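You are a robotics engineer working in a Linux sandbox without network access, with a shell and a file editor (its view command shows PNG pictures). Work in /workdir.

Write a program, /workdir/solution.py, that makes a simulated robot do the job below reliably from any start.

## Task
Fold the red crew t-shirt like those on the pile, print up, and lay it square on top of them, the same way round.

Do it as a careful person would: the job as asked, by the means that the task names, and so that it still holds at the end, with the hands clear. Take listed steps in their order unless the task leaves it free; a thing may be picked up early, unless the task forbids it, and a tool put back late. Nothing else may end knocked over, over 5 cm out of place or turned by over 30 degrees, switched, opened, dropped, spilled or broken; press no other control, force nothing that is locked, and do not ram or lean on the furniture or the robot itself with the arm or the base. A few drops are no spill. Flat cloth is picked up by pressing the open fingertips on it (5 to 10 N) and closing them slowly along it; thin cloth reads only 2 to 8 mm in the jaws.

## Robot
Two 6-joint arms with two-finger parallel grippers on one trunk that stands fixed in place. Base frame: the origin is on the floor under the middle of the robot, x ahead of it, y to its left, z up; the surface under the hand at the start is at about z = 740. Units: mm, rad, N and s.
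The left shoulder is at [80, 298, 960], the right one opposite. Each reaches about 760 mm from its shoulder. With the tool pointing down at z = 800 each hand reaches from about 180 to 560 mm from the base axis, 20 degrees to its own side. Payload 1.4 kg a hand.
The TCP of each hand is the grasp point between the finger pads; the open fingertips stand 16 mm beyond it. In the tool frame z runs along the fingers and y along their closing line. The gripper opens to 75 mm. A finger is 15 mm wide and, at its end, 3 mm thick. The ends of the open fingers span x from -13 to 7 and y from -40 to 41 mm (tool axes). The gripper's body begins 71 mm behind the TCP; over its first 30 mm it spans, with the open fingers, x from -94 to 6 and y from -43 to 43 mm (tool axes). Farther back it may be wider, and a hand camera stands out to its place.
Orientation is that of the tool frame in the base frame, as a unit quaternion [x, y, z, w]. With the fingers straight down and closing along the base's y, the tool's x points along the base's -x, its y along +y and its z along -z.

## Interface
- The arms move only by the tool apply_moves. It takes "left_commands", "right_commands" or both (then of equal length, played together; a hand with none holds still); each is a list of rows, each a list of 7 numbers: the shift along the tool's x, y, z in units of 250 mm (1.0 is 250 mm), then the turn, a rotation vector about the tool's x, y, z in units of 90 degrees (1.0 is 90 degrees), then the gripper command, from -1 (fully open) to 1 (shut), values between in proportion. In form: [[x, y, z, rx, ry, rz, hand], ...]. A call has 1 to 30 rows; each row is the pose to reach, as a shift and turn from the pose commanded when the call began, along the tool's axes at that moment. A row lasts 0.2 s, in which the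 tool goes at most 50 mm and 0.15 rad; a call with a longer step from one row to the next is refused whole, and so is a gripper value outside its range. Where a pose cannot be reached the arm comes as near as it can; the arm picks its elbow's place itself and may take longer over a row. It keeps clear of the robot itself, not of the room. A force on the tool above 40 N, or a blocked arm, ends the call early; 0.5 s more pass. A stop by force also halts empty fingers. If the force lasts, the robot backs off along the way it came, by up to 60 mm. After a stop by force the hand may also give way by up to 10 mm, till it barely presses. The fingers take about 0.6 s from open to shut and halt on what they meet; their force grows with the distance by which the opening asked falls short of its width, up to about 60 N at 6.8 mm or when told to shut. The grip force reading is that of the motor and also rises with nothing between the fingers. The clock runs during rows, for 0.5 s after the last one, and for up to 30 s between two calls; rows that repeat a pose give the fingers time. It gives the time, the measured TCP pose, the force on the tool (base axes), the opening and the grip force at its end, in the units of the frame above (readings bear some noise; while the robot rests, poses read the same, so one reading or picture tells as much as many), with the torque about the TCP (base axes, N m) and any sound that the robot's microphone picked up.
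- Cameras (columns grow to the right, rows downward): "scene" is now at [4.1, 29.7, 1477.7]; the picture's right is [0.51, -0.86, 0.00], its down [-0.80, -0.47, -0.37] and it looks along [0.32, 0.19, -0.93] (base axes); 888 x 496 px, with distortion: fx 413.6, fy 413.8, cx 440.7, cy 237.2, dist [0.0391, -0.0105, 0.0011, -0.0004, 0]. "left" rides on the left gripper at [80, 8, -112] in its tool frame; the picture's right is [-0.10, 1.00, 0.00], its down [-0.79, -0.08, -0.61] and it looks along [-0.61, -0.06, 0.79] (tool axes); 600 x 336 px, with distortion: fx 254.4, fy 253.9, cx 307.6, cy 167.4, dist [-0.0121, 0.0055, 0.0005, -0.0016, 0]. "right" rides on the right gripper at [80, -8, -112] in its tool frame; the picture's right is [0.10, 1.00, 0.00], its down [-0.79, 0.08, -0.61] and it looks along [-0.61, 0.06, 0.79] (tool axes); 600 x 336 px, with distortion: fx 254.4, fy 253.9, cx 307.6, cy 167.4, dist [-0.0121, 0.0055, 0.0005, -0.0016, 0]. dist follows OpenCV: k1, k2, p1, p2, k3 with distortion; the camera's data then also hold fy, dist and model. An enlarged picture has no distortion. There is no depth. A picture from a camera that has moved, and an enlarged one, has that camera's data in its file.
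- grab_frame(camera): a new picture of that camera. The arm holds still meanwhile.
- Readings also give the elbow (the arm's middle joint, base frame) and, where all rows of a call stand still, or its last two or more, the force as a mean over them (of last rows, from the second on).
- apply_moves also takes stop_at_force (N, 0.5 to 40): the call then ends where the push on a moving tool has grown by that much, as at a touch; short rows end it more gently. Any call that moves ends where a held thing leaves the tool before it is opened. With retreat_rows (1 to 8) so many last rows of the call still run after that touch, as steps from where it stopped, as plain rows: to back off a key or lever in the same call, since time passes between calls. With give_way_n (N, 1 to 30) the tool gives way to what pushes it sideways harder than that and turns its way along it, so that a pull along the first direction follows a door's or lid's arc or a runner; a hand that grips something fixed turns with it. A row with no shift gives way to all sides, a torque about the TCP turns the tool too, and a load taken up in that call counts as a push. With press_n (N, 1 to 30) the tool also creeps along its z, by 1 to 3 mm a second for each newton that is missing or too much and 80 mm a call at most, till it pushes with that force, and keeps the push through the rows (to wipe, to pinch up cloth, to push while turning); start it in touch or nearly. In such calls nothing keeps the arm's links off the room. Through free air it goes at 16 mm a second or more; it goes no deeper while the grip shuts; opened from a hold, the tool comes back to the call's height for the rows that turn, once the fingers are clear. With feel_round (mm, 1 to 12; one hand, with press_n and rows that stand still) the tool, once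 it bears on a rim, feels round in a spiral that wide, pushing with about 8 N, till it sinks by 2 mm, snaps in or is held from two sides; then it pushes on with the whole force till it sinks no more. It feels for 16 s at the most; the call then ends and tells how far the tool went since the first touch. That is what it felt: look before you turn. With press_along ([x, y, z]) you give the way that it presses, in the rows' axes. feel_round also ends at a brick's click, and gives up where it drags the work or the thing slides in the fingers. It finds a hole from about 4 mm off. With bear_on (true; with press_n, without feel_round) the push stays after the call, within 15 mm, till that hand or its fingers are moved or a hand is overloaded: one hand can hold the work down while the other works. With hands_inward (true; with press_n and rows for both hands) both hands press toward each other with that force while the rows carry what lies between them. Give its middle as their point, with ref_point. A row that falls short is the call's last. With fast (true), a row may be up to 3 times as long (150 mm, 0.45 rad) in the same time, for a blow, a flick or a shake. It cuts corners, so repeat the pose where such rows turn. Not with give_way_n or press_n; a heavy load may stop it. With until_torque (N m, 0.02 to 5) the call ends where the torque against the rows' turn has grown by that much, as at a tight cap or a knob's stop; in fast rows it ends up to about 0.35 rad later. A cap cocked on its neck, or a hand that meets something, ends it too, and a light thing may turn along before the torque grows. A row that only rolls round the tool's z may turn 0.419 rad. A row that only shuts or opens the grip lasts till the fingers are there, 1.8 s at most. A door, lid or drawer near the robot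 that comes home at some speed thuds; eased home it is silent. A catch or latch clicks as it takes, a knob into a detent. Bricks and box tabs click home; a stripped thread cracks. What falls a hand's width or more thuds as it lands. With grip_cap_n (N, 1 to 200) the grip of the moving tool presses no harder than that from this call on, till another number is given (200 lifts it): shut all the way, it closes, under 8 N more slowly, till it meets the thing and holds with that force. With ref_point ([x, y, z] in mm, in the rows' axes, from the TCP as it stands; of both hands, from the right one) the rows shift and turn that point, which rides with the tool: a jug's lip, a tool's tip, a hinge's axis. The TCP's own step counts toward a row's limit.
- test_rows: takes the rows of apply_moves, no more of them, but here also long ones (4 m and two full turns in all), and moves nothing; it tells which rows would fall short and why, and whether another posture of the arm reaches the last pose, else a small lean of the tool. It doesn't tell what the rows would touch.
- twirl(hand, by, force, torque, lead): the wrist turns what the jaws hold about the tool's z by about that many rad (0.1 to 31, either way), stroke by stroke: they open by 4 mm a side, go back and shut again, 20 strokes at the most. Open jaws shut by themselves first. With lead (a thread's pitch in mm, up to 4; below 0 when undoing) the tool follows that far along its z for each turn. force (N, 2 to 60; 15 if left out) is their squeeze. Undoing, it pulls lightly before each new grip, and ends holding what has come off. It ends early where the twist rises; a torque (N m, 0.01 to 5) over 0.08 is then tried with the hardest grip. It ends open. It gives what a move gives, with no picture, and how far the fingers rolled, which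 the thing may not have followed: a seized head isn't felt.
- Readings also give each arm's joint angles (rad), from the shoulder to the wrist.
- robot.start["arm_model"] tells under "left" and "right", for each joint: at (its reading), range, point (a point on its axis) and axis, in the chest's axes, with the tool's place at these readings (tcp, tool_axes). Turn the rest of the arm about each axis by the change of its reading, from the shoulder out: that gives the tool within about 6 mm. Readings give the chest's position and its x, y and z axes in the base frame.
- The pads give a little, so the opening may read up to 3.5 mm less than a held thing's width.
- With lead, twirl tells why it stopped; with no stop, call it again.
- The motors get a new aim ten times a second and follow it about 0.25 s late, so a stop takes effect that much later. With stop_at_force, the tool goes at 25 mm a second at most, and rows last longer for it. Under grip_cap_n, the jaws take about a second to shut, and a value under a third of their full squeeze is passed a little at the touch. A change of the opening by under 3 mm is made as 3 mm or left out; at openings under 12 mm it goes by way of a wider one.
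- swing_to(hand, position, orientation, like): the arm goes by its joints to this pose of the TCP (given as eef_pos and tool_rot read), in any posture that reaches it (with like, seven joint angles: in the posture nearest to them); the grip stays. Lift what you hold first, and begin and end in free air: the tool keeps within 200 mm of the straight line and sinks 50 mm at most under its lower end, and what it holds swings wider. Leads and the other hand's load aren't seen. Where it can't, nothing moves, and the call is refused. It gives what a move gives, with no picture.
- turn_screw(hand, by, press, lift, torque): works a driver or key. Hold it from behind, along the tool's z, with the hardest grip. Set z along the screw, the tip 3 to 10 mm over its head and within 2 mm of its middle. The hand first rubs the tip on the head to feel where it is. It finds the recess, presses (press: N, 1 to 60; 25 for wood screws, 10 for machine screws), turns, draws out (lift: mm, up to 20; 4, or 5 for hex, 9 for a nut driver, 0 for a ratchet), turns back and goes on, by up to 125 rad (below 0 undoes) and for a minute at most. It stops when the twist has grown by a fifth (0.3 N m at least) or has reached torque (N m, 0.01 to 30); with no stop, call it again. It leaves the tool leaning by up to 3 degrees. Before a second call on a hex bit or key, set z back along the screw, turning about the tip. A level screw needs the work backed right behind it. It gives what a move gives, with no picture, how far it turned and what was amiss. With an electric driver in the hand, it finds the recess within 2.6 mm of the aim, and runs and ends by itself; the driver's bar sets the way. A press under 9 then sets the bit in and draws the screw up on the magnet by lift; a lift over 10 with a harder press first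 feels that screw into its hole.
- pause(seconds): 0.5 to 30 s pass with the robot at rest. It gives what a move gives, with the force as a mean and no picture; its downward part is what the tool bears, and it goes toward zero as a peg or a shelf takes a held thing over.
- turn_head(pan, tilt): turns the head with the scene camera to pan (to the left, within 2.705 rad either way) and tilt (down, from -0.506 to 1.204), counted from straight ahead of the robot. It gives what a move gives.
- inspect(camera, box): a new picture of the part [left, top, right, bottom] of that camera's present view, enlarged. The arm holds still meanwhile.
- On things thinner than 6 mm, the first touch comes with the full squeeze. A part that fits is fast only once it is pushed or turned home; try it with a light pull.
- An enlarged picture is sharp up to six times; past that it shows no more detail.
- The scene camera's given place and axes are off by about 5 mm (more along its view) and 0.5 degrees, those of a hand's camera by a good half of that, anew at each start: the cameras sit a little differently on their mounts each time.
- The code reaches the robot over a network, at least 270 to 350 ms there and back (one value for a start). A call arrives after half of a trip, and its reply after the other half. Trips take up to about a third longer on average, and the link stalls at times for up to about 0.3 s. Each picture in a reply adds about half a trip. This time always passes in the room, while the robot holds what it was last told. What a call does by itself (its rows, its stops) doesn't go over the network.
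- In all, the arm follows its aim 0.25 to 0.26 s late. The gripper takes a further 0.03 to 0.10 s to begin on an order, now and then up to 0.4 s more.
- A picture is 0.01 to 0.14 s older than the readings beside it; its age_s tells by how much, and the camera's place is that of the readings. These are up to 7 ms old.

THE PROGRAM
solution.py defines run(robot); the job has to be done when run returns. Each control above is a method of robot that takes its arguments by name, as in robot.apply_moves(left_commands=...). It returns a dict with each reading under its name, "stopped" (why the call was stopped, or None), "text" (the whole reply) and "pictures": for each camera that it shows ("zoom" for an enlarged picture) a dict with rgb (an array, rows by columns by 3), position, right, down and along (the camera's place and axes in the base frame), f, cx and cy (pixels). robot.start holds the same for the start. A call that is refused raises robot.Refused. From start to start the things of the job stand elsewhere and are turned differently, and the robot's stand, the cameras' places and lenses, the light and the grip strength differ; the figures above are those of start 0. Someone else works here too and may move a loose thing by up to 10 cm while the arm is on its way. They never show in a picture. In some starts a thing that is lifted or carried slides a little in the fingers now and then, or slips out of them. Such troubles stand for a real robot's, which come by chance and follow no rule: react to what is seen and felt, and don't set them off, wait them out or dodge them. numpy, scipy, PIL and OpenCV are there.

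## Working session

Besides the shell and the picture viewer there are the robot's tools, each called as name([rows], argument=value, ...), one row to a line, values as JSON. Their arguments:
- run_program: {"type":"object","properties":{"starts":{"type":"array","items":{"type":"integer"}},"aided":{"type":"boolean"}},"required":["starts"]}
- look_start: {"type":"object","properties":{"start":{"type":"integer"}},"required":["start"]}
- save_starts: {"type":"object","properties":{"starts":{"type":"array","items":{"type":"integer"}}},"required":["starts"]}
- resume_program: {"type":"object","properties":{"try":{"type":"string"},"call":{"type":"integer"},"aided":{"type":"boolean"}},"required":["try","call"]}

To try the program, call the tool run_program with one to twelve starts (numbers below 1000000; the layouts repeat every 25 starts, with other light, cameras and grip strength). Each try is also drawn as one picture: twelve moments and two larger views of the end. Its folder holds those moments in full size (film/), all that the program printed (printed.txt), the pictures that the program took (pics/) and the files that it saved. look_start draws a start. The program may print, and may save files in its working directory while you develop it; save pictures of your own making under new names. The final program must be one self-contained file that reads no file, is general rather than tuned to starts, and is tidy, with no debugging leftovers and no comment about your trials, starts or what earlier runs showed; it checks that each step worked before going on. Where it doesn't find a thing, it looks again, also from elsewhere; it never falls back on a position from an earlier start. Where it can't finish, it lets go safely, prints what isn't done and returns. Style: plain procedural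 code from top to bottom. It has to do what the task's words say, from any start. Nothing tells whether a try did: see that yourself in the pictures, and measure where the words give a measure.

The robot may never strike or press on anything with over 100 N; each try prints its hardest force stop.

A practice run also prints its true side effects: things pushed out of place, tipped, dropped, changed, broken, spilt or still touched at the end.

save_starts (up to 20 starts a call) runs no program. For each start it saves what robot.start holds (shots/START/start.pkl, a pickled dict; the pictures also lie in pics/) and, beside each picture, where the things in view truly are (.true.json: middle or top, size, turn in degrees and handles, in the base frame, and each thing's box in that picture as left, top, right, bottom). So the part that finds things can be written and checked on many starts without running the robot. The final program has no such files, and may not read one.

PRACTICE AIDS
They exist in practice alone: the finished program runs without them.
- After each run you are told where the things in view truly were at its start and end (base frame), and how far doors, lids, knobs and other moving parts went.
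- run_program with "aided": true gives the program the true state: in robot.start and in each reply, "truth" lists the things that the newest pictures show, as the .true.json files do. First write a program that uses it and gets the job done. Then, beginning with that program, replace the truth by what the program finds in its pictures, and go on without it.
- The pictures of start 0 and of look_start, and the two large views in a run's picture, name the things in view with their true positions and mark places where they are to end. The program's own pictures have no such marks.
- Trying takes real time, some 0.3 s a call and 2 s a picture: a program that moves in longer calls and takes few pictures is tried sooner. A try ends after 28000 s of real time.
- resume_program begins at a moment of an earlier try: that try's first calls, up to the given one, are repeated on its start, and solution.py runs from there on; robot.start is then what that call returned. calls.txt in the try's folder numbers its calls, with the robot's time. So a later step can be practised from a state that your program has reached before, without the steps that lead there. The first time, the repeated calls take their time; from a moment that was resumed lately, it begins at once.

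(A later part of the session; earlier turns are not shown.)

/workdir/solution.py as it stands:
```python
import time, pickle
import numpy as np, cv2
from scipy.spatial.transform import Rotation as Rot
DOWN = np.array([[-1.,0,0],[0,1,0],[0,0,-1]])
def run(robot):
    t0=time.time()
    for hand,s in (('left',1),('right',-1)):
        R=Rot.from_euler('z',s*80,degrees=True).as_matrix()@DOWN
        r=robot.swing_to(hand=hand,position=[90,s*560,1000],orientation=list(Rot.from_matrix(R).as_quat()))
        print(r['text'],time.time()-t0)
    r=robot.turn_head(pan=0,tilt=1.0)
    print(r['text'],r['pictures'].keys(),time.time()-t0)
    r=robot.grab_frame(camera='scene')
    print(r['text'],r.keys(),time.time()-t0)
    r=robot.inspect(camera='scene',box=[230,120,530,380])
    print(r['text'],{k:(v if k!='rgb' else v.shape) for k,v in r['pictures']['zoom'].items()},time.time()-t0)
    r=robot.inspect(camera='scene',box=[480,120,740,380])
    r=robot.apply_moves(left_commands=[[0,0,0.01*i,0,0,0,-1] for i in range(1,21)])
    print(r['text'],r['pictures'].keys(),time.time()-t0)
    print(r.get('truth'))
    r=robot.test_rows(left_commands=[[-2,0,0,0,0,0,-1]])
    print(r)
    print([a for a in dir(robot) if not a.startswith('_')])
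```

View /workdir/runs/002_start0/film.png

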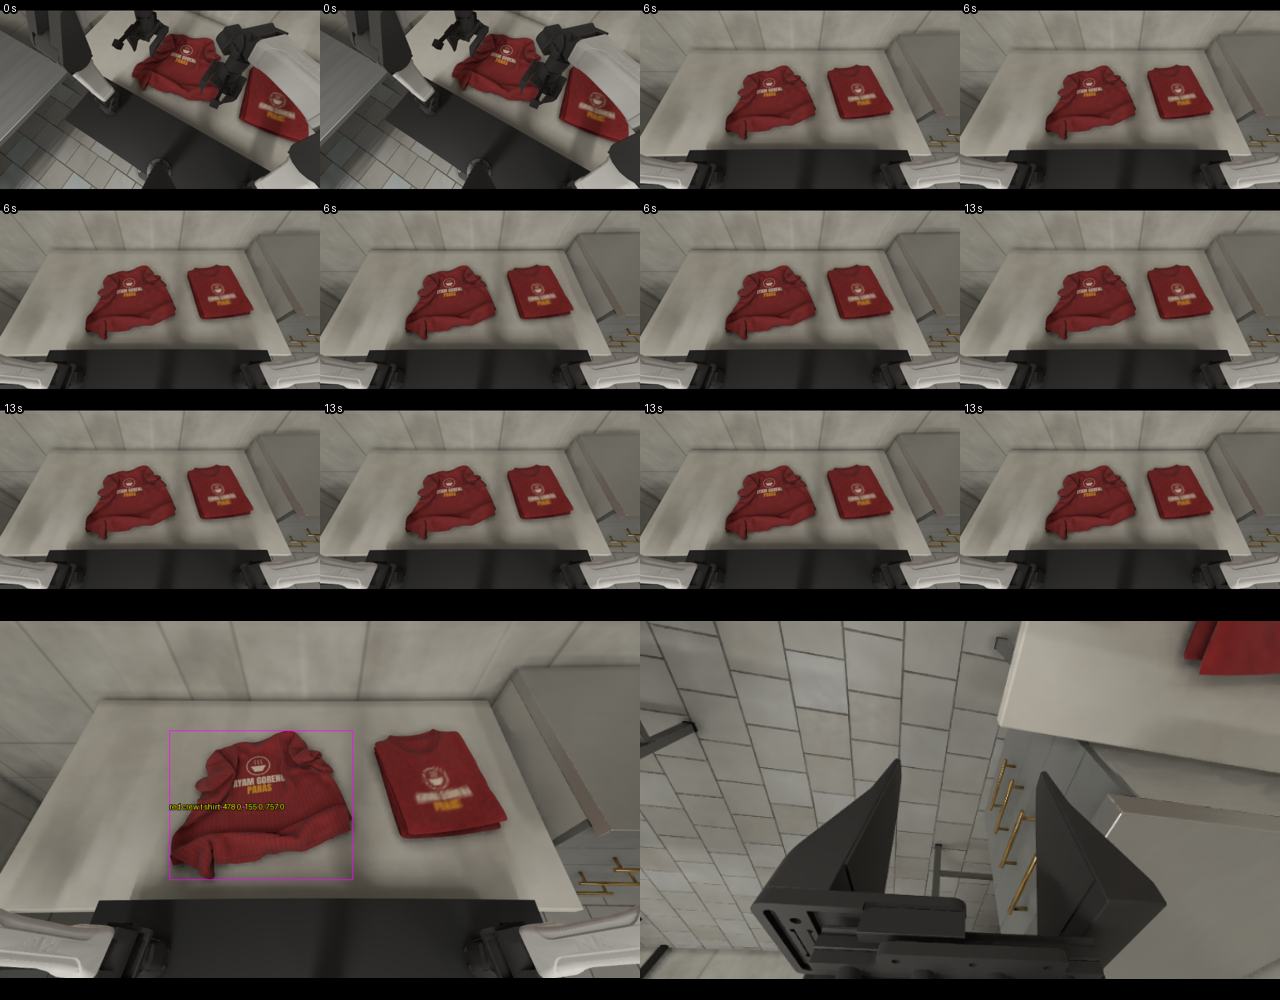

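```bash
cd /workdir; cat > dev/tv.py <<'EOF'
import json, numpy as np, cv2, sys
def load(path):
    c=json.load(open(path.replace('.png','.json')))
    c={k:(np.array(v) if isinstance(v,list) else v) for k,v in c.items()}
    c['rgb']=cv2.imread(path)[:,:,::-1].copy()
    return c
def project(c,P):
    d=np.asarray(P,float)-c['position']
    z=d@c['along']; x=d@c['right']/z; y=d@c['down']/z
    if 'dist' in c:
        k1,k2,p1,p2,k3=c['dist']; r2=x*x+y*y; g=1+k1*r2+k2*r2**2+k3*r2**3
        x,y=x*g+2*p1*x*y+p2*(r2+2*x*x),y*g+p1*(r2+2*y*y)+2*p2*x*y
    return np.stack([c['cx']+c['f']*x,c['cy']+c.get('fy',c['f'])*y],-1)
def top(c,z=742,x0=50,x1=1000,y0=-800,y1=900,res=1.25,grid=True,gain=1.0):
    xs=np.arange(x1,x0,-res); ys=np.arange(y1,y0,-res)
    X,Y=np.meshgrid(xs,ys,indexing='ij')
    uv=project(c,np.stack([X,Y,np.full_like(X,z,dtype=float)],-1)).astype(np.float32)
    im=cv2.remap(c['rgb'],uv[...,0],uv[...,1],cv2.INTER_CUBIC)[:,:,::-1].copy()
    im=np.clip(im*gain,0,255).astype(np.uint8)
    if grid:
        o=im.copy()
        for x in range(int(np.ceil(x0/100))*100,int(x1),100):
            r=int((x1-x)/res); cv2.line(o,(0,r),(im.shape[1],r),(255,255,0),1); cv2.putText(im,str(x),(2,r-2),0,.4,(0,255,255),1);cv2.putText(o,str(x),(2,r-2),0,.4,(0,255,255),1)
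        for y in range(int(np.ceil(y0/100))*100,int(y1),100):
            r=int((y1-y)/res); cv2.line(o,(r,0),(r,im.shape[0]),(255,255,0),1); cv2.putText(im,str(y),(r+2,12),0,.4,(0,255,255),1);cv2.putText(o,str(y),(r+2,12),0,.4,(0,255,255),1)
        im=cv2.addWeighted(im,.75,o,.25,0)
    return im
EOF
python3 -c "
import sys; sys.path.insert(0,'dev')
from tv import *
cv2.imwrite('/tmp/a.png',top(load('runs/002_start0/pics/005_scene.png')))
a=top(load('runs/002_start0/pics/006_zoom.png'),z=750,x0=200,x1=760,y0=-150,y1=420,res=.7,gain=1.7)
b=top(load('runs/002_start0/pics/007_zoom.png'),z=776,x0=200,x1=760,y0=-580,y1=-130,res=.7,gain=1.7)
cv2.imwrite('/tmp/b.png',np.hstack([a,b]))
"
```

```text
(no output)
```

View /tmp/a.png

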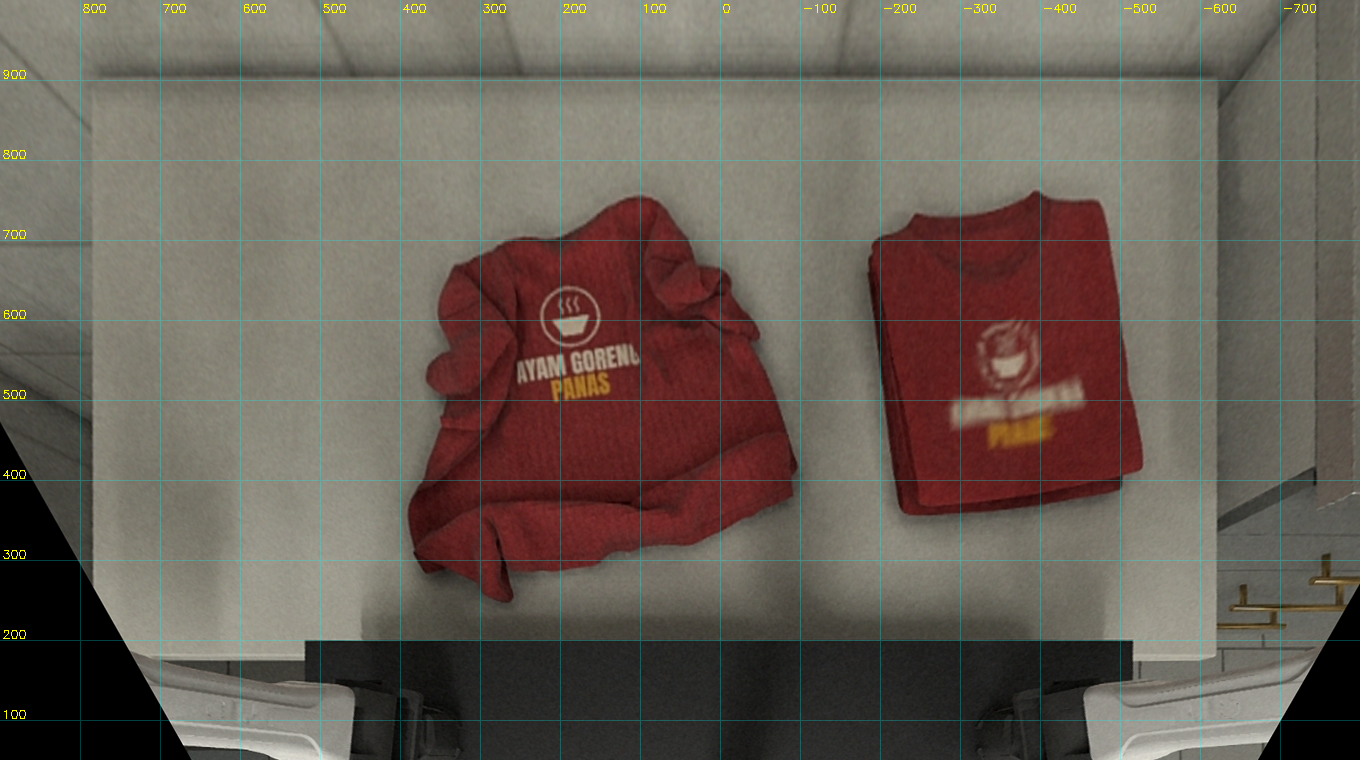

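View /tmp/b.png

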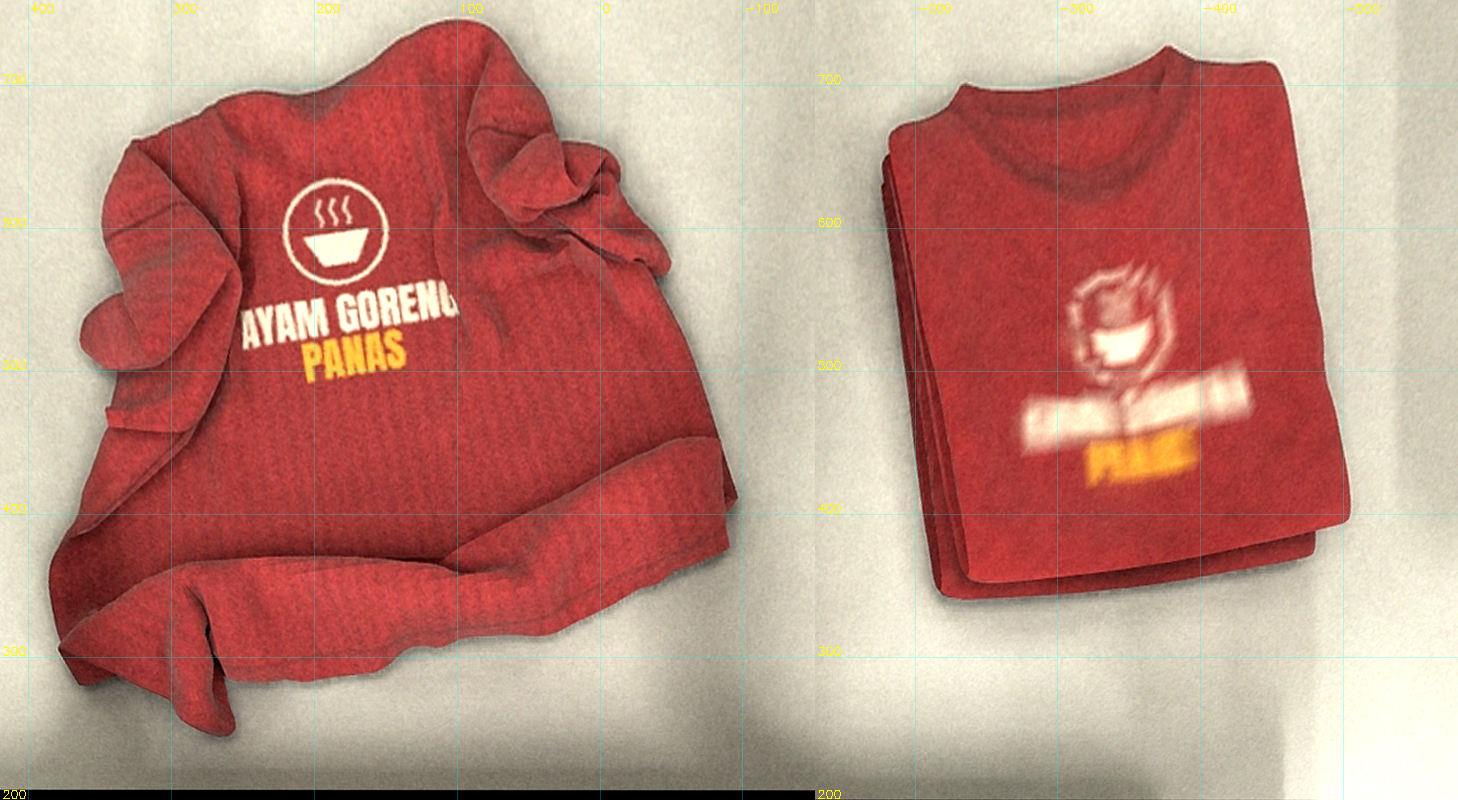

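```bash
cd /workdir; cat > dev/lib.py <<'EOF'
import time, pickle
import cv2
import numpy as np
from scipy.spatial.transform import Rotation as Rot

HANDS = ("left", "right")
SIDE = {"left": 1.0, "right": -1.0}
DOWN = np.diag([-1.0, 1.0, -1.0])
TABLE = 740.0
TIP = 16.0
now = {}
grip = {"left": 75.0, "right": 75.0}
aim = {}
T0 = time.time()

def unit(v):
    v = np.asarray(v, float)
    return v / max(np.linalg.norm(v), 1e-9)

def at(xy, z):
    return np.array([xy[0], xy[1], z], float)

def joints(hand, p, R):
    """Joint angles for a TCP pose, and the least room (rad) that they leave; negative when out of reach."""
    w = p - 166.2 * R[:, 2] - 44.0 * R[:, 0] - [60.0, 300.0 * SIDE[hand], 960.0]
    out = unit([w[0], w[1], 0.0])
    across = np.array([-out[1], out[0], 0.0])
    pitch = np.arctan2(-R[2, 2], R[:, 2] @ out)
    r, h = w @ out - 74.0 * np.cos(pitch) - 20.0, w[2] + 74.0 * np.sin(pitch)
    d = np.hypot(r, h)
    if d > 513.0:
        return None, (513.0 - d) / 100.0
    elbow = np.arccos(np.clip((264.0 ** 2 + 252.2 ** 2 - d * d) / (2 * 264.0 * 252.2), -1, 1))
    q2 = np.arctan2(r, h) - np.arccos(np.clip((264.0 ** 2 + d * d - 252.2 ** 2) / (2 * 264.0 * d), -1, 1))
    q4 = pitch - (q2 - elbow + np.pi / 2) - 0.240
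    q5 = np.arcsin(np.clip(R[:, 2] @ across, -1, 1))
    x0 = -np.sin(pitch) * out - [0, 0, np.cos(pitch)]
    q6 = np.arctan2(np.cross(x0, R[:, 0]) @ R[:, 2], x0 @ R[:, 0])
    q = np.array([np.arctan2(out[1], out[0]), q2, elbow + 0.0975, q4, q5, q6])
    room = min(2.059 - q2, q2 + 1.536, (513.0 - d) / 100.0, q[2] - 0.3, 1.536 - abs(q4), 1.536 - abs(q5), 2.059 - abs(q6))
    return q, room

def leaning(hand, p, yaw, lean):
    out = unit([p[0] - 60.0, p[1] - 300.0 * SIDE[hand], 0.0])
    tip = Rot.from_rotvec(np.array([out[1], -out[0], 0.0]) * np.radians(lean))
    return (tip * Rot.from_euler("z", yaw, degrees=True)).as_matrix() @ DOWN

def least_lean(hand, p, yaw, lo=0):
    for lean in range(int(lo), 150, 2):
        if joints(hand, p, leaning(hand, p, yaw, lean))[1] > 0.08:
            return lean
    print("unreachable", hand, p, yaw)
    return max(range(0,150,2), key=lambda l: joints(hand, p, leaning(hand, p, yaw, l))[1])

def pose(hand, p, yaw, lean=None):
    p = np.asarray(p, float)
    return p, leaning(hand, p, yaw, least_lean(hand, p, yaw) if lean is None else lean)

def note(reply):
    now.update({k: v for k, v in reply.items() if k != "pictures"})
    return reply

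def measured(hand):
    return np.array(now[hand + "_eef_pos"], float), Rot.from_quat(now[hand + "_tool_rot"]).as_matrix()

def log(tag):
    print(f"[{now['time_s']:.0f}s/{time.time()-T0:.0f}] {tag}", now.get('stopped') or '', *[f"| {h[0]} {now[h+'_eef_pos']} F{now[h+'_force']} w{now[h+'_gripper_width']} g{now[h+'_gripper_force']}" for h in HANDS], now.get('sound',''), flush=True)

def send(robot, rows, **options):
    """rows: hand -> list of (position, rotation, opening)."""
    count = len(next(iter(rows.values())))
    for first in range(0, count, 30):
        args = {}
        for hand, steps in rows.items():
            p0, R0 = aim[hand]
            part = steps[first:first + 30]
            args[hand + "_commands"] = [
                [*(R0.T @ (p - p0) / 250.0), *(Rot.from_matrix(R0.T @ R).as_rotvec() / (np.pi / 2)),
                 float(np.clip(1.0 - g / 37.5, -1, 1))] for p, R, g in part]
            aim[hand], grip[hand] = part[-1][:2], part[-1][2]
        reply = note(robot.apply_moves(**args, **options))
        extra=[k for k in reply if k not in robot.start and 'joints allow' not in k]
        if extra: print('   extra',{k:reply[k] for k in extra})
        if reply["stopped"]:
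            print('   STOP',reply['stopped'])
            for hand in rows:
                aim[hand] = measured(hand)
            return False
    return True

def path(goals, step=40.0, turn=0.13, opening=None):
    """goals: hand -> list of (position, rotation); the same count for both hands."""
    rows = {hand: [] for hand in goals}
    last = {hand: aim[hand] for hand in goals}
    for k in range(len(next(iter(goals.values())))):
        turns = {h: Rot.from_matrix(last[h][1].T @ goals[h][k][1]).as_rotvec() for h in goals}
        n = int(np.ceil(max(max(np.linalg.norm(goals[h][k][0] - last[h][0]) / step, np.linalg.norm(turns[h]) / turn, 1e-3) for h in goals)))
        for h in goals:
            for i in range(1, n + 1):
                rows[h].append((last[h][0] + (goals[h][k][0] - last[h][0]) * i / n,
                                last[h][1] @ Rot.from_rotvec(turns[h] * i / n).as_matrix(),
                                grip[h] if opening is None else opening))
            last[h] = goals[h][k]
    return rows

def move(robot, goals, step=40.0, turn=0.13, opening=None, **options):
    goals = {h: g if isinstance(g, list) else [g] for h, g in goals.items()}
    return send(robot, path(goals, step, turn, opening), **options)

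def swing(robot, hand, goal):
    note(robot.swing_to(hand=hand, position=[float(v) for v in goal[0]], orientation=[float(v) for v in Rot.from_matrix(goal[1]).as_quat()]))
    aim[hand] = goal

def jaws(robot, hands, opening, n=3, **options):
    return send(robot, {h: [(*aim[h], grip[h] + (opening - grip[h]) * (i + 1) / n) for i in range(n)] for h in hands}, **options)

def park(robot, hands=HANDS):
    for h in hands:
        swing(robot, h, pose(h, [100, SIDE[h] * 560, 1000], SIDE[h] * 80, 0))

def snap(robot, tag='', camera='scene'):
    r = robot.grab_frame(camera=camera)
    for t in r.get('truth') or []:
        if t['name'].startswith('red'): print('   truth', tag, {k: v for k, v in t.items() if k not in ('name', 'box')})
    return r['pictures'][camera]

def begin(robot):
    note(robot.start)
    if 'left_eef_pos' not in now:
        note(robot.pause(seconds=0.5))
    for h in HANDS:
        aim[h] = measured(h)
        grip[h] = now[h+'_gripper_width'] if now[h+'_gripper_force'] < 5 else 0.0
EOF
cat > dev/mk.sh <<'EOF'
#!/bin/bash
cd /workdir; cat dev/lib.py "$@" > solution.py; python3 -m py_compile solution.py && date
EOF
chmod +x dev/mk.sh
cat > dev/e1.py <<'EOF'

def run(robot):
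    begin(robot)
    note(robot.turn_head(pan=0, tilt=0.95))
    P = {"left": np.array([256., 275]), "right": np.array([388., -66])}
    yaw = {"left": 0, "right": 20}
    lean = {"left": -20, "right": 0}
    move(robot, {h: pose(h, at(P[h]+[40,0], 900), yaw[h], lean[h]) for h in HANDS}, opening=50); log('above')
    move(robot, {h: pose(h, at(P[h], 775), yaw[h], lean[h]) for h in HANDS}); log('near')
    snap(robot); snap(robot, camera='right')
    jaws(robot, HANDS, 50, n=8, press_n=6); log('pressed')
    print(now['text'])
    jaws(robot, HANDS, 0, n=10, press_n=6); log('closed')
    print(now['text'])
    snap(robot, camera='right')
    for h in HANDS: aim[h] = measured(h)
    move(robot, {h: pose(h, at(P[h]+[60,0], 900), 0, 0) for h in HANDS}, step=25); log('lifted')
    for h in HANDS: aim[h] = measured(h)
    snap(robot); snap(robot, camera='right'); snap(robot, camera='left')
    def both(x, z, lean, w=440, y=130):
        return {h: (np.array([x, y + SIDE[h] * w / 2, z], float), Rot.from_euler('y', -lean, degrees=True).as_matrix() @ DOWN) for h in HANDS}
    move(robot, both(500, 1100, 50)); log('up')
    snap(robot)
    move(robot, both(600, 1400, 110, 460)); log('up')
    snap(robot)
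    move(robot, both(740, 1200, 90, 460)); log('fwd')
    snap(robot)
    move(robot, both(500, 980, 30, 460)); log('back')
    move(robot, both(260, 790, -20, 460)); log('back')
    jaws(robot, HANDS, 60)
    move(robot, both(340, 950, 0, 460)); log('back')
    park(robot)
    snap(robot)
    log('end')
EOF
dev/mk.sh dev/e1.py
python3 -c "
import sys,pickle; sys.path.insert(0,'dev')
from lib import *
for i in range(3):
    d=pickle.load(open(f'shots/{i}/start.pkl','rb')); note(d)
    for h in HANDS: print(joints(h,*measured(h)),d[h+'_joint angles'])
for x,z,l in ((500,1100,50),(600,1400,110),(740,1200,90),(500,980,30),(260,790,-20)):
    print([joints(h,np.array([x,130+SIDE[h]*230,z]),Rot.from_euler('y', -l, degrees=True).as_matrix() @ DOWN)[1] for h in HANDS])
"
```

```text
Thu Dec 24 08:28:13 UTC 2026
(array([-1.03257377e-01,  7.96802961e-04,  1.73976531e+00,  1.40283942e+00,
       -6.17416761e-03, -1.03253145e-01]), np.float64(0.13316057510046786)) [0.103, 0.0, 0.0, 1.74, 1.403, 1.564, 0.103]
(array([ 0.81251849,  0.38383421,  2.05251462,  1.33124862, -0.00282759,
        0.8065186 ]), np.float64(0.20475137697947243)) [0.813, 0.384, 0.0, 1.426, 1.332, 1.573, 0.808]
(array([-0.72308112,  0.20387667,  1.96146437,  1.41667176, -0.01297405,
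       -0.71910328]), np.float64(0.11932823930501724)) [0.723, 0.202, 0.0, 1.518, 1.415, 1.559, 0.719]
(array([0.31988005, 0.29385705, 1.92942872, 1.30313462, 0.0037903 ,
       0.32187046]), np.float64(0.23286537906315719)) [0.319, 0.295, 0.0, 1.548, 1.304, 1.567, 0.321]
(array([-0.1053607 ,  0.00613432,  1.59647289,  1.26435654, -0.00522811,
       -0.10333059]), np.float64(0.2716434634075928)) [0.105, 0.007, 0.0, 1.881, 1.265, 1.566, 0.105]
(array([0.82600538, 0.40941581, 2.08703532, 1.3427275 , 0.00576177,
       0.82199787]), np.float64(0.1932724992249848)) [0.826, 0.41, 0.0, 1.391, 1.344, 1.564, 0.822]
[np.float64(0.8061687148433723), np.float64(0.5022422922592926)]
[np.float64(0.2321719297890843), np.float64(-0.03359329001241463)]
[np.float64(0.03263157922601749), np.float64(-0.2535678063161697)]
[np.float64(0.7149308300620552), np.float64(0.4977277934037164)]
[np.float64(0.684099067877536), np.float64(0.610333201373304)]
```

run_program(starts=[0], aided=true)

```text
start 0: the program ran to its end; ended at 51 s after 25 calls; force stops 0; side effects: none; picture: runs/003_start0/film.png
truly, at the start (base frame, mm): red crew t-shirt middle [478.0, 155.0, 757.0], its own corners (two of the hem, then the upper outer ends) [[236.0, 265.0, 742.0], [375.0, -86.0, 742.0], [610.0, -15.0, 766.0], [487.0, 338.0, 753.0]], the middle of its top edge [653.0, 185.0, 742.0], 45% lying open; folded crew t-shirt middle [536.0, -340.0, 769.0], turned -80.0 degrees; folded crew t-shirt middle [538.0, -327.0, 749.0], turned -83.0 degrees
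truly, at the end (base frame, mm): red crew t-shirt middle [467.0, 154.0, 750.0], its own corners (two of the hem, then the upper outer ends) [[248.0, 346.0, 742.0], [211.0, 18.0, 749.0], [552.0, -64.0, 741.0], [626.0, 364.0, 741.0]], the middle of its top edge [696.0, 113.0, 742.0], 65% lying open
] F[4.1, 7.8, 3.9] w6.5 g24.4 
   truth  {'centre': [548.0, 142.0, 909.0], 'corners': [[478.0, -69.0, 1076.0], [631.0, -72.0, 742.0], [568.0, 380.0, 808.0], [499.0, 365.0, 1067.0]], 'top_z': 1167.0, 'own_corners': [[501.0, 318.0, 1076.0], [482.0, -69.0, 1049.0], [560.0, -106.0, 741.0], [554.0, 350.0, 762.0]], 'lies_open': 0.21, 'neck': [636.0, 145.0, 742.0]}
   extra {'right hand out of reach, approached as far as the arm can': 'row 9 (row 9: the arm is stretched; short by 6.0 mm and 0.017 rad)'}
[29s/204] up  | l [601.8, 335.0, 1385.8] F[-4.1, -5.2, -6.6] w5.2 g12.2 | r [595.6, -57.6, 1388.7] F[-3.0, 5.1, -0.6] w6.5 g24.1 
   truth  {'centre': [617.0, 154.0, 1199.0], 'corners': [[620.0, -122.0, 1019.0], [676.0, 392.0, 988.0], [587.0, 382.0, 1141.0], [610.0, -126.0, 1026.0]], 'top_z': 1449.0, 'own_corners': [[616.0, 325.0, 1386.0], [603.0, -51.0, 1319.0], [586.0, -54.0, 1029.0], [614.0, 385.0, 991.0]], 'lies_open': 0.12, 'neck': [626.0, 135.0, 905.0]}
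   extra {'right hand out of reach, approached as far as the arm can': 'row 5 (row 5: the arm is stretched; short by 11.0 mm and 0.017 rad)'}
[32s/222] fwd  | l [701.2, 328.8, 1243.1] F[-5.9, -4.2, -4.0] w5.2 g12.1 | r [680.7, -60.9, 1257.4] F[0.6, 5.7, -0.1] w6.5 g23.9 
   truth  {'centre': [715.0, 146.0, 1055.0], 'corners': [[705.0, -130.0, 880.0], [787.0, 385.0, 840.0], [694.0, 387.0, 983.0], [693.0, -130.0, 884.0]], 'top_z': 1316.0, 'own_corners': [[717.0, 320.0, 1238.0], [678.0, -55.0, 1184.0], [674.0, -55.0, 888.0], [724.0, 382.0, 841.0]], 'lies_open': 0.12, 'neck': [730.0, 119.0, 761.0]}
[35s/243] back  | l [479.7, 328.4, 1009.9] F[5.7, -4.8, 2.0] w5.2 g12.5 | r [477.4, -64.1, 1023.5] F[-1.7, 5.4, -1.1] w6.5 g23.8 
[37s/258] back  | l [256.4, 334.4, 806.3] F[0.9, -7.8, 0.5] w5.2 g12.9 | r [274.7, -62.0, 808.1] F[-1.6, 6.8, 1.2] w6.5 g23.8 
   extra {'left_mean force': [-0.02, -0.67, -0.08], 'right_mean force': [-0.06, 0.66, 0.82]}
[46s/298] back  | l [325.3, 363.7, 967.4] F[-4.0, -0.8, -2.2] w60.3 g0.1 | r [316.6, -101.9, 967.3] F[-3.0, -1.7, -2.1] w60.3 g0.1 
   truth  {'centre': [467.0, 154.0, 750.0], 'corners': [[641.0, -90.0, 751.0], [707.0, 373.0, 746.0], [237.0, 364.0, 770.0], [215.0, 10.0, 742.0]], 'top_z': 804.0, 'own_corners': [[248.0, 346.0, 742.0], [211.0, 18.0, 749.0], [552.0, -64.0, 741.0], [626.0, 364.0, 741.0]], 'lies_open': 0.65, 'neck': [696.0, 113.0, 742.0]}
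[50s/303] end  | l [100.6, 561.1, 999.4] F[-0.8, -0.9, -0.7] w60.3 g0.1 | r [99.6, -562.9, 998.9] F[1.8, -4.9, 1.1] w60.3 g0.0
```

```bash
cd /workdir; grep -v -E "^(chest|head|left_|right_|time_s|left joints|right joints)" runs/003_start0/printed.txt | cut -c1-330 | head -24; ls runs/003_start0/pics | grep png
cat > dev/mont.py <<'EOF'
import sys,glob,cv2,numpy as np
sys.path.insert(0,'/workdir/dev')
run=sys.argv[1]; pat=sys.argv[2:] or ['*']
fs=sorted(set(f for p in pat for f in glob.glob(f'/workdir/runs/{run}*/pics/{p}.png') if '/000_' not in f))
ims=[]
for f in fs:
    im=cv2.imread(f)
    if 'scene' in f: im=im[0:440,100:760]
    im=cv2.resize(im,(510,340),interpolation=cv2.INTER_AREA); im=np.clip(im*1.3,0,255).astype(np.uint8)
    cv2.putText(im,f.split('/')[-1][:-4],(3,14),0,.5,(0,255,255),1); ims.append(im)
while len(ims)%3: ims.append(ims[0]*0)
cv2.imwrite('/tmp/a.png',np.vstack([np.hstack(ims[i:i+3]) for i in range(0,len(ims),3)]))
EOF
python3 dev/mont.py 003
```

```text
[3s/3] above  | l [293.4, 275.0, 900.6] F[0.8, -0.3, 0.6] w49.9 g0.1 | r [429.0, -65.1, 900.8] F[-6.9, -4.0, -1.1] w49.9 g0.1 
[5s/7] near  | l [257.7, 274.7, 776.4] F[-0.2, 0.1, 1.7] w49.9 g0.0 | r [391.4, -64.2, 778.0] F[-0.2, 0.5, 2.2] w49.9 g0.2 
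   truth  {'centre': [478.0, 155.0, 756.0], 'corners': [[365.0, -86.0, 745.0], [689.0, 52.0, 754.0], [595.0, 341.0, 746.0], [270.0, 361.0, 746.0]], 'top_z': 803.0, 'own_corners': [[236.0, 265.0, 741.0], [378.0, -85.0, 742.0], [610.0, -15.0, 766.0], [487.0, 338.0, 753.0]], 'lies_open': 0.46, 'neck': [653.0, 185.0, 742.0]}
   truth  {'centre': [478.0, 155.0, 756.0], 'corners': [[365.0, -86.0, 745.0], [689.0, 52.0, 754.0], [595.0, 341.0, 746.0], [270.0, 361.0, 746.0]], 'top_z': 803.0, 'own_corners': [[236.0, 265.0, 741.0], [378.0, -85.0, 742.0], [610.0, -15.0, 766.0], [487.0, 338.0, 753.0]], 'lies_open': 0.46, 'neck': [653.0, 185.0, 742.0]}
   extra {'left_mean force': [0.72, 0.0, 3.82], 'right_mean force': [-0.97, -0.82, 3.82]}
[9s/34] pressed  | l [250.4, 275.4, 760.1] F[2.5, 0.7, 5.4] w49.9 g0.0 | r [390.4, -63.2, 765.1] F[-0.1, -0.3, 4.8] w49.9 g0.1 
   extra {'left_mean force': [1.76, 0.22, 8.67], 'right_mean force': [-0.42, 0.73, 8.07]}
[18s/123] closed  | l [240.1, 277.6, 759.5] F[2.1, -0.1, 9.2] w5.2 g12.2 | r [388.7, -53.4, 763.6] F[-0.1, 1.1, 9.3] w6.5 g25.0 
   truth  {'centre': [477.0, 155.0, 755.0], 'corners': [[360.0, -87.0, 744.0], [689.0, 52.0, 753.0], [595.0, 341.0, 746.0], [211.0, 280.0, 767.0]], 'top_z': 803.0, 'own_corners': [[227.0, 272.0, 742.0], [373.0, -87.0, 743.0], [611.0, -16.0, 766.0], [486.0, 338.0, 753.0]], 'lies_open': 0.46, 'neck': [653.0, 185.0, 742.0]}
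[22s/151] lifted  | l [316.2, 273.3, 886.5] F[0.2, -0.3, -1.3] w4.9 g11.4 | r [445.7, -65.4, 881.1] F[-9.9, -3.6, -1.7] w6.2 g23.6 
   truth  {'centre': [502.0, 151.0, 787.0], 'corners': [[412.0, -88.0, 859.0], [695.0, 53.0, 752.0], [594.0, 341.0, 747.0], [285.0, 275.0, 882.0]], 'top_z': 928.0, 'own_corners': [[310.0, 265.0, 866.0], [425.0, -90.0, 858.0], [617.0, -18.0, 766.0], [484.0, 337.0, 754.0]], 'lies_open': 0.36, 'neck': [654.0, 185.0, 742.0]}
   truth  {'centre': [502.0, 151.0, 787.0], 'corners': [[411.0, -88.0, 860.0], [695.0, 53.0, 752.0], [594.0, 341.0, 747.0], [285.0, 275.0, 882.0]], 'top_z': 928.0, 'own_corners': [[310.0, 265.0, 866.0], [424.0, -91.0, 858.0], [617.0, -18.0, 766.0], [484.0, 337.0, 754.0]], 'lies_open': 0.36, 'neck': [654.0, 185.0, 742.0]}
   truth  {'centre': [502.0, 151.0, 787.0], 'corners': [[411.0, -88.0, 860.0], [695.0, 53.0, 752.0], [594.0, 341.0, 747.0], [285.0, 275.0, 882.0]], 'top_z': 928.0, 'own_corners': [[310.0, 265.0, 866.0], [424.0, -91.0, 858.0], [617.0, -18.0, 766.0], [484.0, 337.0, 754.0]], 'lies_open': 0.36, 'neck': [654.0, 185.0, 742.0]}
[26s/181] up  | l [493.1, 327.6, 1091.7] F[-4.7, -6.1, -5.6] w5.2 g12.0 | r [501.5, -59.3, 1103.3] F[4.1, 7.8, 3.9] w6.5 g24.4 
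   truth  {'centre': [548.0, 142.0, 909.0], 'corners': [[478.0, -69.0, 1076.0], [631.0, -72.0, 742.0], [568.0, 380.0, 808.0], [499.0, 365.0, 1067.0]], 'top_z': 1167.0, 'own_corners': [[501.0, 318.0, 1076.0], [482.0, -69.0, 1049.0], [560.0, -106.0, 741.0], [554.0, 350.0, 762.0]], 'lies_open': 0.21, 'neck': [636.0, 145.0, 742.0]}
   extra {'right hand out of reach, approached as far as the arm can': 'row 9 (row 9: the arm is stretched; short by 6.0 mm and 0.017 rad)'}
[29s/204] up  | l [601.8, 335.0, 1385.8] F[-4.1, -5.2, -6.6] w5.2 g12.2 | r [595.6, -57.6, 1388.7] F[-3.0, 5.1, -0.6] w6.5 g24.1 
   truth  {'centre': [617.0, 154.0, 1199.0], 'corners': [[620.0, -122.0, 1019.0], [676.0, 392.0, 988.0], [587.0, 382.0, 1141.0], [610.0, -126.0, 1026.0]], 'top_z': 1449.0, 'own_corners': [[616.0, 325.0, 1386.0], [603.0, -51.0, 1319.0], [586.0, -54.0, 1029.0], [614.0, 385.0, 991.0]], 'lies_open': 0.12, 'neck': [626.0, 135.0, 905.
   extra {'right hand out of reach, approached as far as the arm can': 'row 5 (row 5: the arm is stretched; short by 11.0 mm and 0.017 rad)'}
[32s/222] fwd  | l [701.2, 328.8, 1243.1] F[-5.9, -4.2, -4.0] w5.2 g12.1 | r [680.7, -60.9, 1257.4] F[0.6, 5.7, -0.1] w6.5 g23.9 
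   truth  {'centre': [715.0, 146.0, 1055.0], 'corners': [[705.0, -130.0, 880.0], [787.0, 385.0, 840.0], [694.0, 387.0, 983.0], [693.0, -130.0, 884.0]], 'top_z': 1316.0, 'own_corners': [[717.0, 320.0, 1238.0], [678.0, -55.0, 1184.0], [674.0, -55.0, 888.0], [724.0, 382.0, 841.0]], 'lies_open': 0.12, 'neck': [730.0, 119.0, 761.0]}
[35s/243] back  | l [479.7, 328.4, 1009.9] F[5.7, -4.8, 2.0] w5.2 g12.5 | r [477.4, -64.1, 1023.5] F[-1.7, 5.4, -1.1] w6.5 g23.8 
[37s/258] back  | l [256.4, 334.4, 806.3] F[0.9, -7.8, 0.5] w5.2 g12.9 | r [274.7, -62.0, 808.1] F[-1.6, 6.8, 1.2] w6.5 g23.8 
   extra {'left_mean force': [-0.02, -0.67, -0.08], 'right_mean force': [-0.06, 0.66, 0.82]}
000_left.png
000_right.png
000_scene.png
005_scene.png
006_right.png
010_right.png
012_scene.png
013_right.png
014_left.png
016_scene.png
018_scene.png
020_scene.png
030_scene.png
```

View /tmp/a.png

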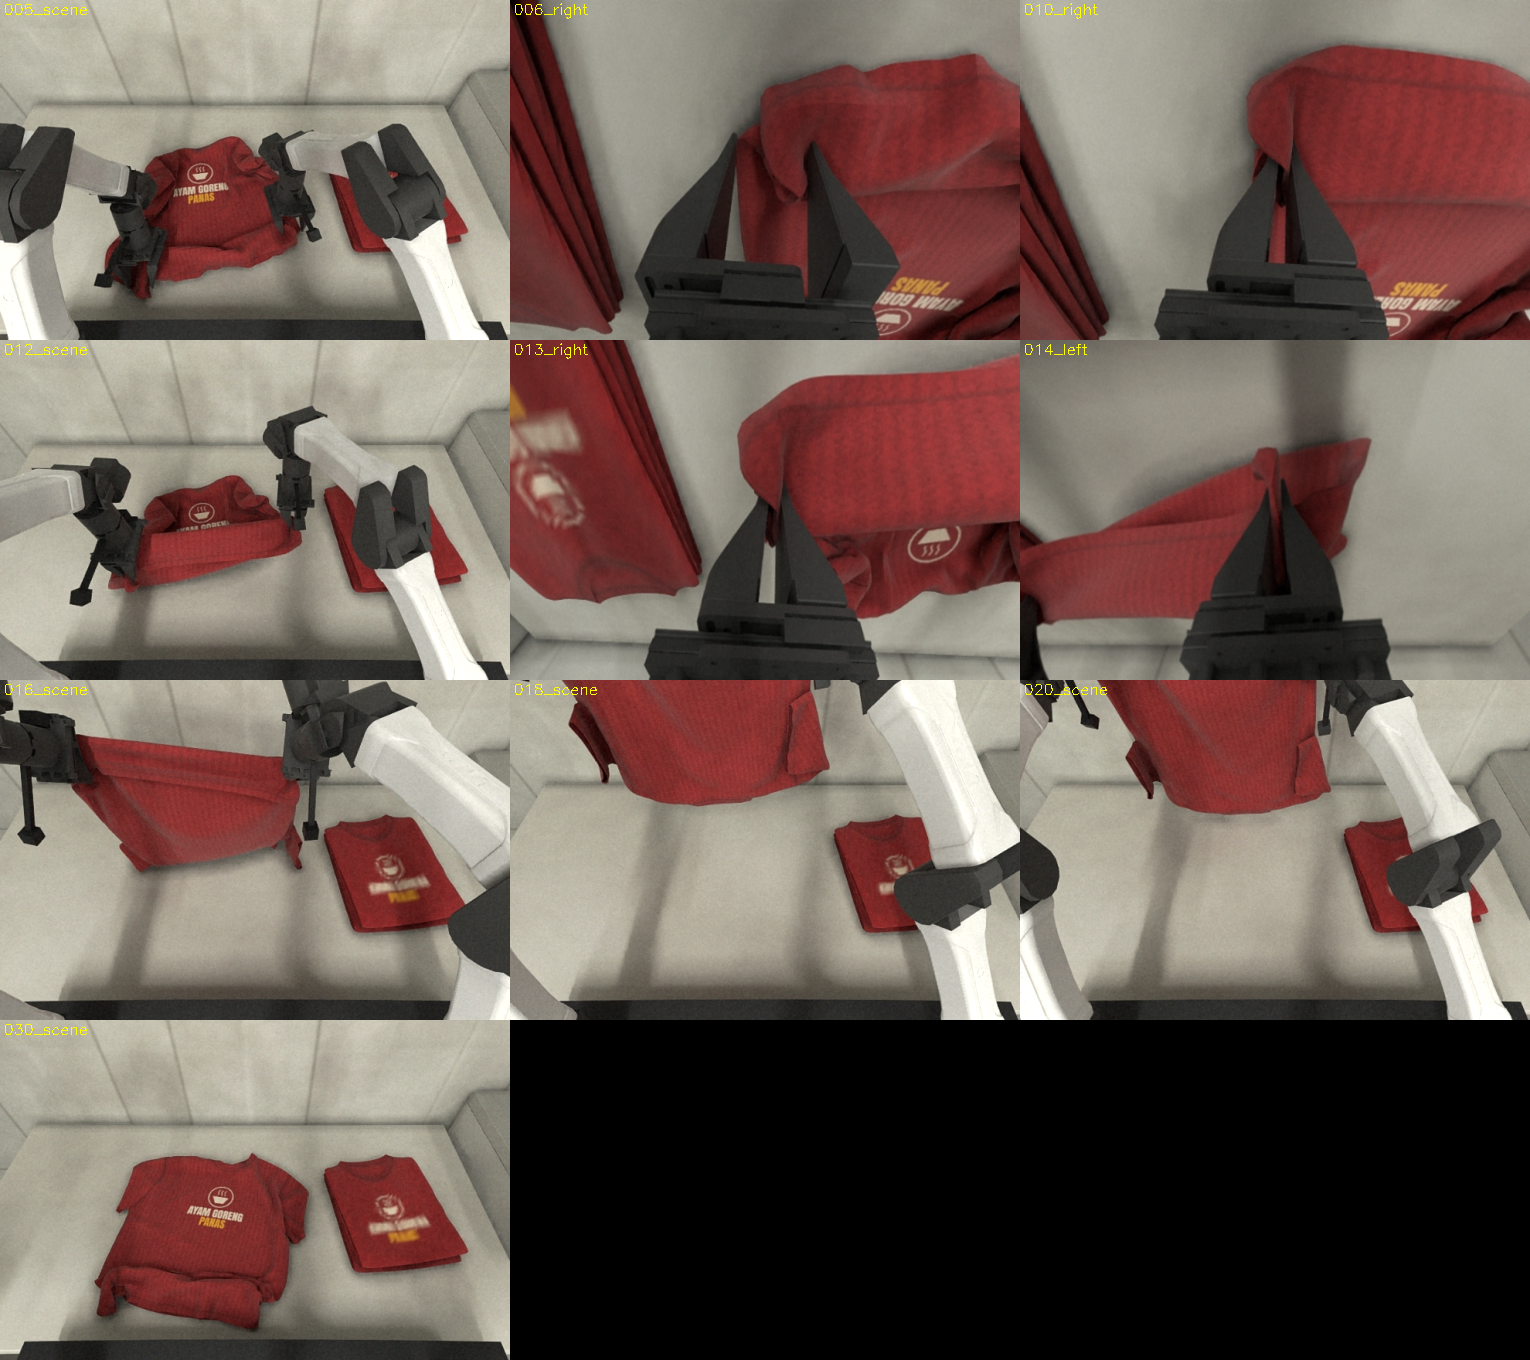

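```bash
cd /workdir; which gcc g++ cc clang rustc; pip list 2>/dev/null | head -40; python3 -c "
import sys; sys.path.insert(0,'dev')
from tv import *
a=top(load('runs/003_start0/pics/030_scene.png'),z=745,x0=160,x1=800,y0=-200,y1=500,res=.8,gain=1.7)
b=cv2.resize(cv2.imread('runs/003_start0/pics/020_scene.png')[0:200,200:600],None,fx=2,fy=2,interpolation=cv2.INTER_CUBIC)
c=cv2.resize(cv2.imread('runs/003_start0/pics/016_scene.png')[60:260,150:550],None,fx=2,fy=2,interpolation=cv2.INTER_CUBIC)
cv2.imwrite('/tmp/b.png',np.hstack([a,np.clip(np.vstack([b,c])*1.6,0,255).astype(np.uint8)]))
"; cat runs/003_start0/calls.txt | tr '\n' ';'
```

```text
1 1.6 s turn_head;2 3.4 s apply_moves;3 5.1 s apply_moves;4 5.5 s grab_frame;5 6.1 s grab_frame;6 8.8 s apply_moves;7 18.5 s apply_moves;8 18.9 s grab_frame;9 21.5 s apply_moves;10 21.9 s grab_frame;11 22.5 s grab_frame;12 23.1 s grab_frame;13 25.8 s apply_moves;14 26.2 s grab_frame;15 29.0 s apply_moves;16 29.5 s grab_frame;17 31.5 s apply_moves;18 31.9 s grab_frame;19 34.7 s apply_moves;20 37.2 s apply_moves;21 43.9 s apply_moves;22 45.7 s apply_moves;23 47.6 s swing_to;24 50.0 s swing_to;25 50.5 s grab_frame;which: no gcc in (/usr/local/sbin:/usr/local/bin:/usr/sbin:/usr/bin:/sbin:/bin)
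which: no g++ in (/usr/local/sbin:/usr/local/bin:/usr/sbin:/usr/bin:/sbin:/bin)
which: no cc in (/usr/local/sbin:/usr/local/bin:/usr/sbin:/usr/bin:/sbin:/bin)
which: no clang in (/usr/local/sbin:/usr/local/bin:/usr/sbin:/usr/bin:/sbin:/bin)
which: no rustc in (/usr/local/sbin:/usr/local/bin:/usr/sbin:/usr/bin:/sbin:/bin)
```

View /tmp/b.png

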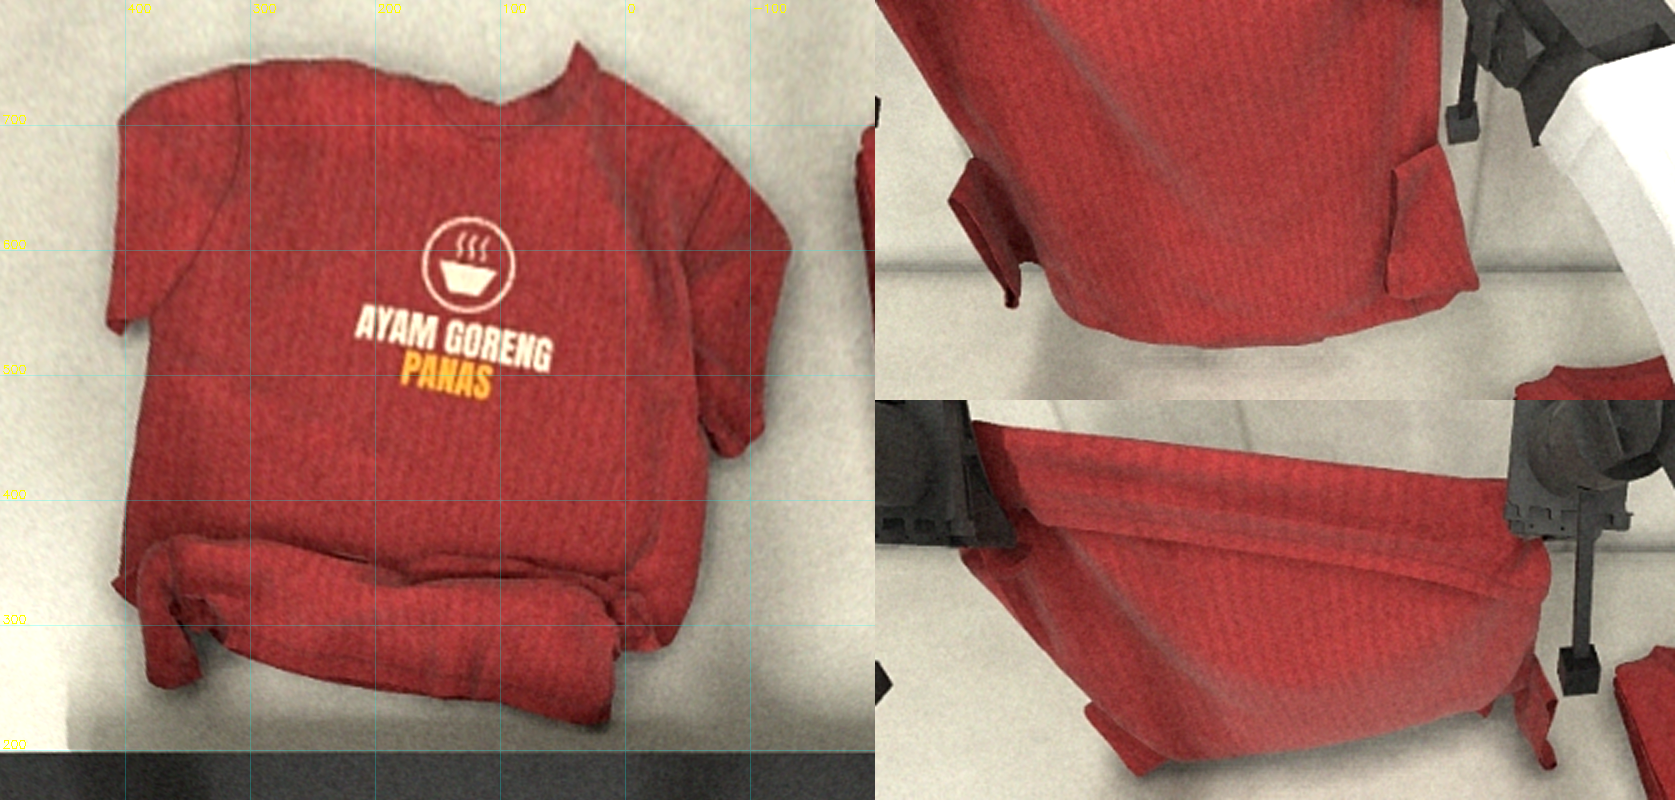

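```bash
cd /workdir; python3 -c "
import sys; sys.path.insert(0,'dev')
from tv import *
c=load('runs/002_start0/pics/006_zoom.png')
im=np.clip(c['rgb'][:,:,::-1]*1.9,0,255).astype(np.uint8)
im=cv2.resize(im,None,fx=2.4,fy=2.4,interpolation=cv2.INTER_CUBIC)
for p in [[236.0, 265.0, 742.0], [375.0, -86.0, 742.0], [610.0, -15.0, 766.0], [487.0, 338.0, 753.0],[653,185,742]]:
    u=project(c,p)*2.4; cv2.circle(im,(int(u[0]),int(u[1])),5,(0,255,0),-1)
cv2.imwrite('/tmp/b.png',im[100:1130,350:1650])
"
```

```text
(no output)
```

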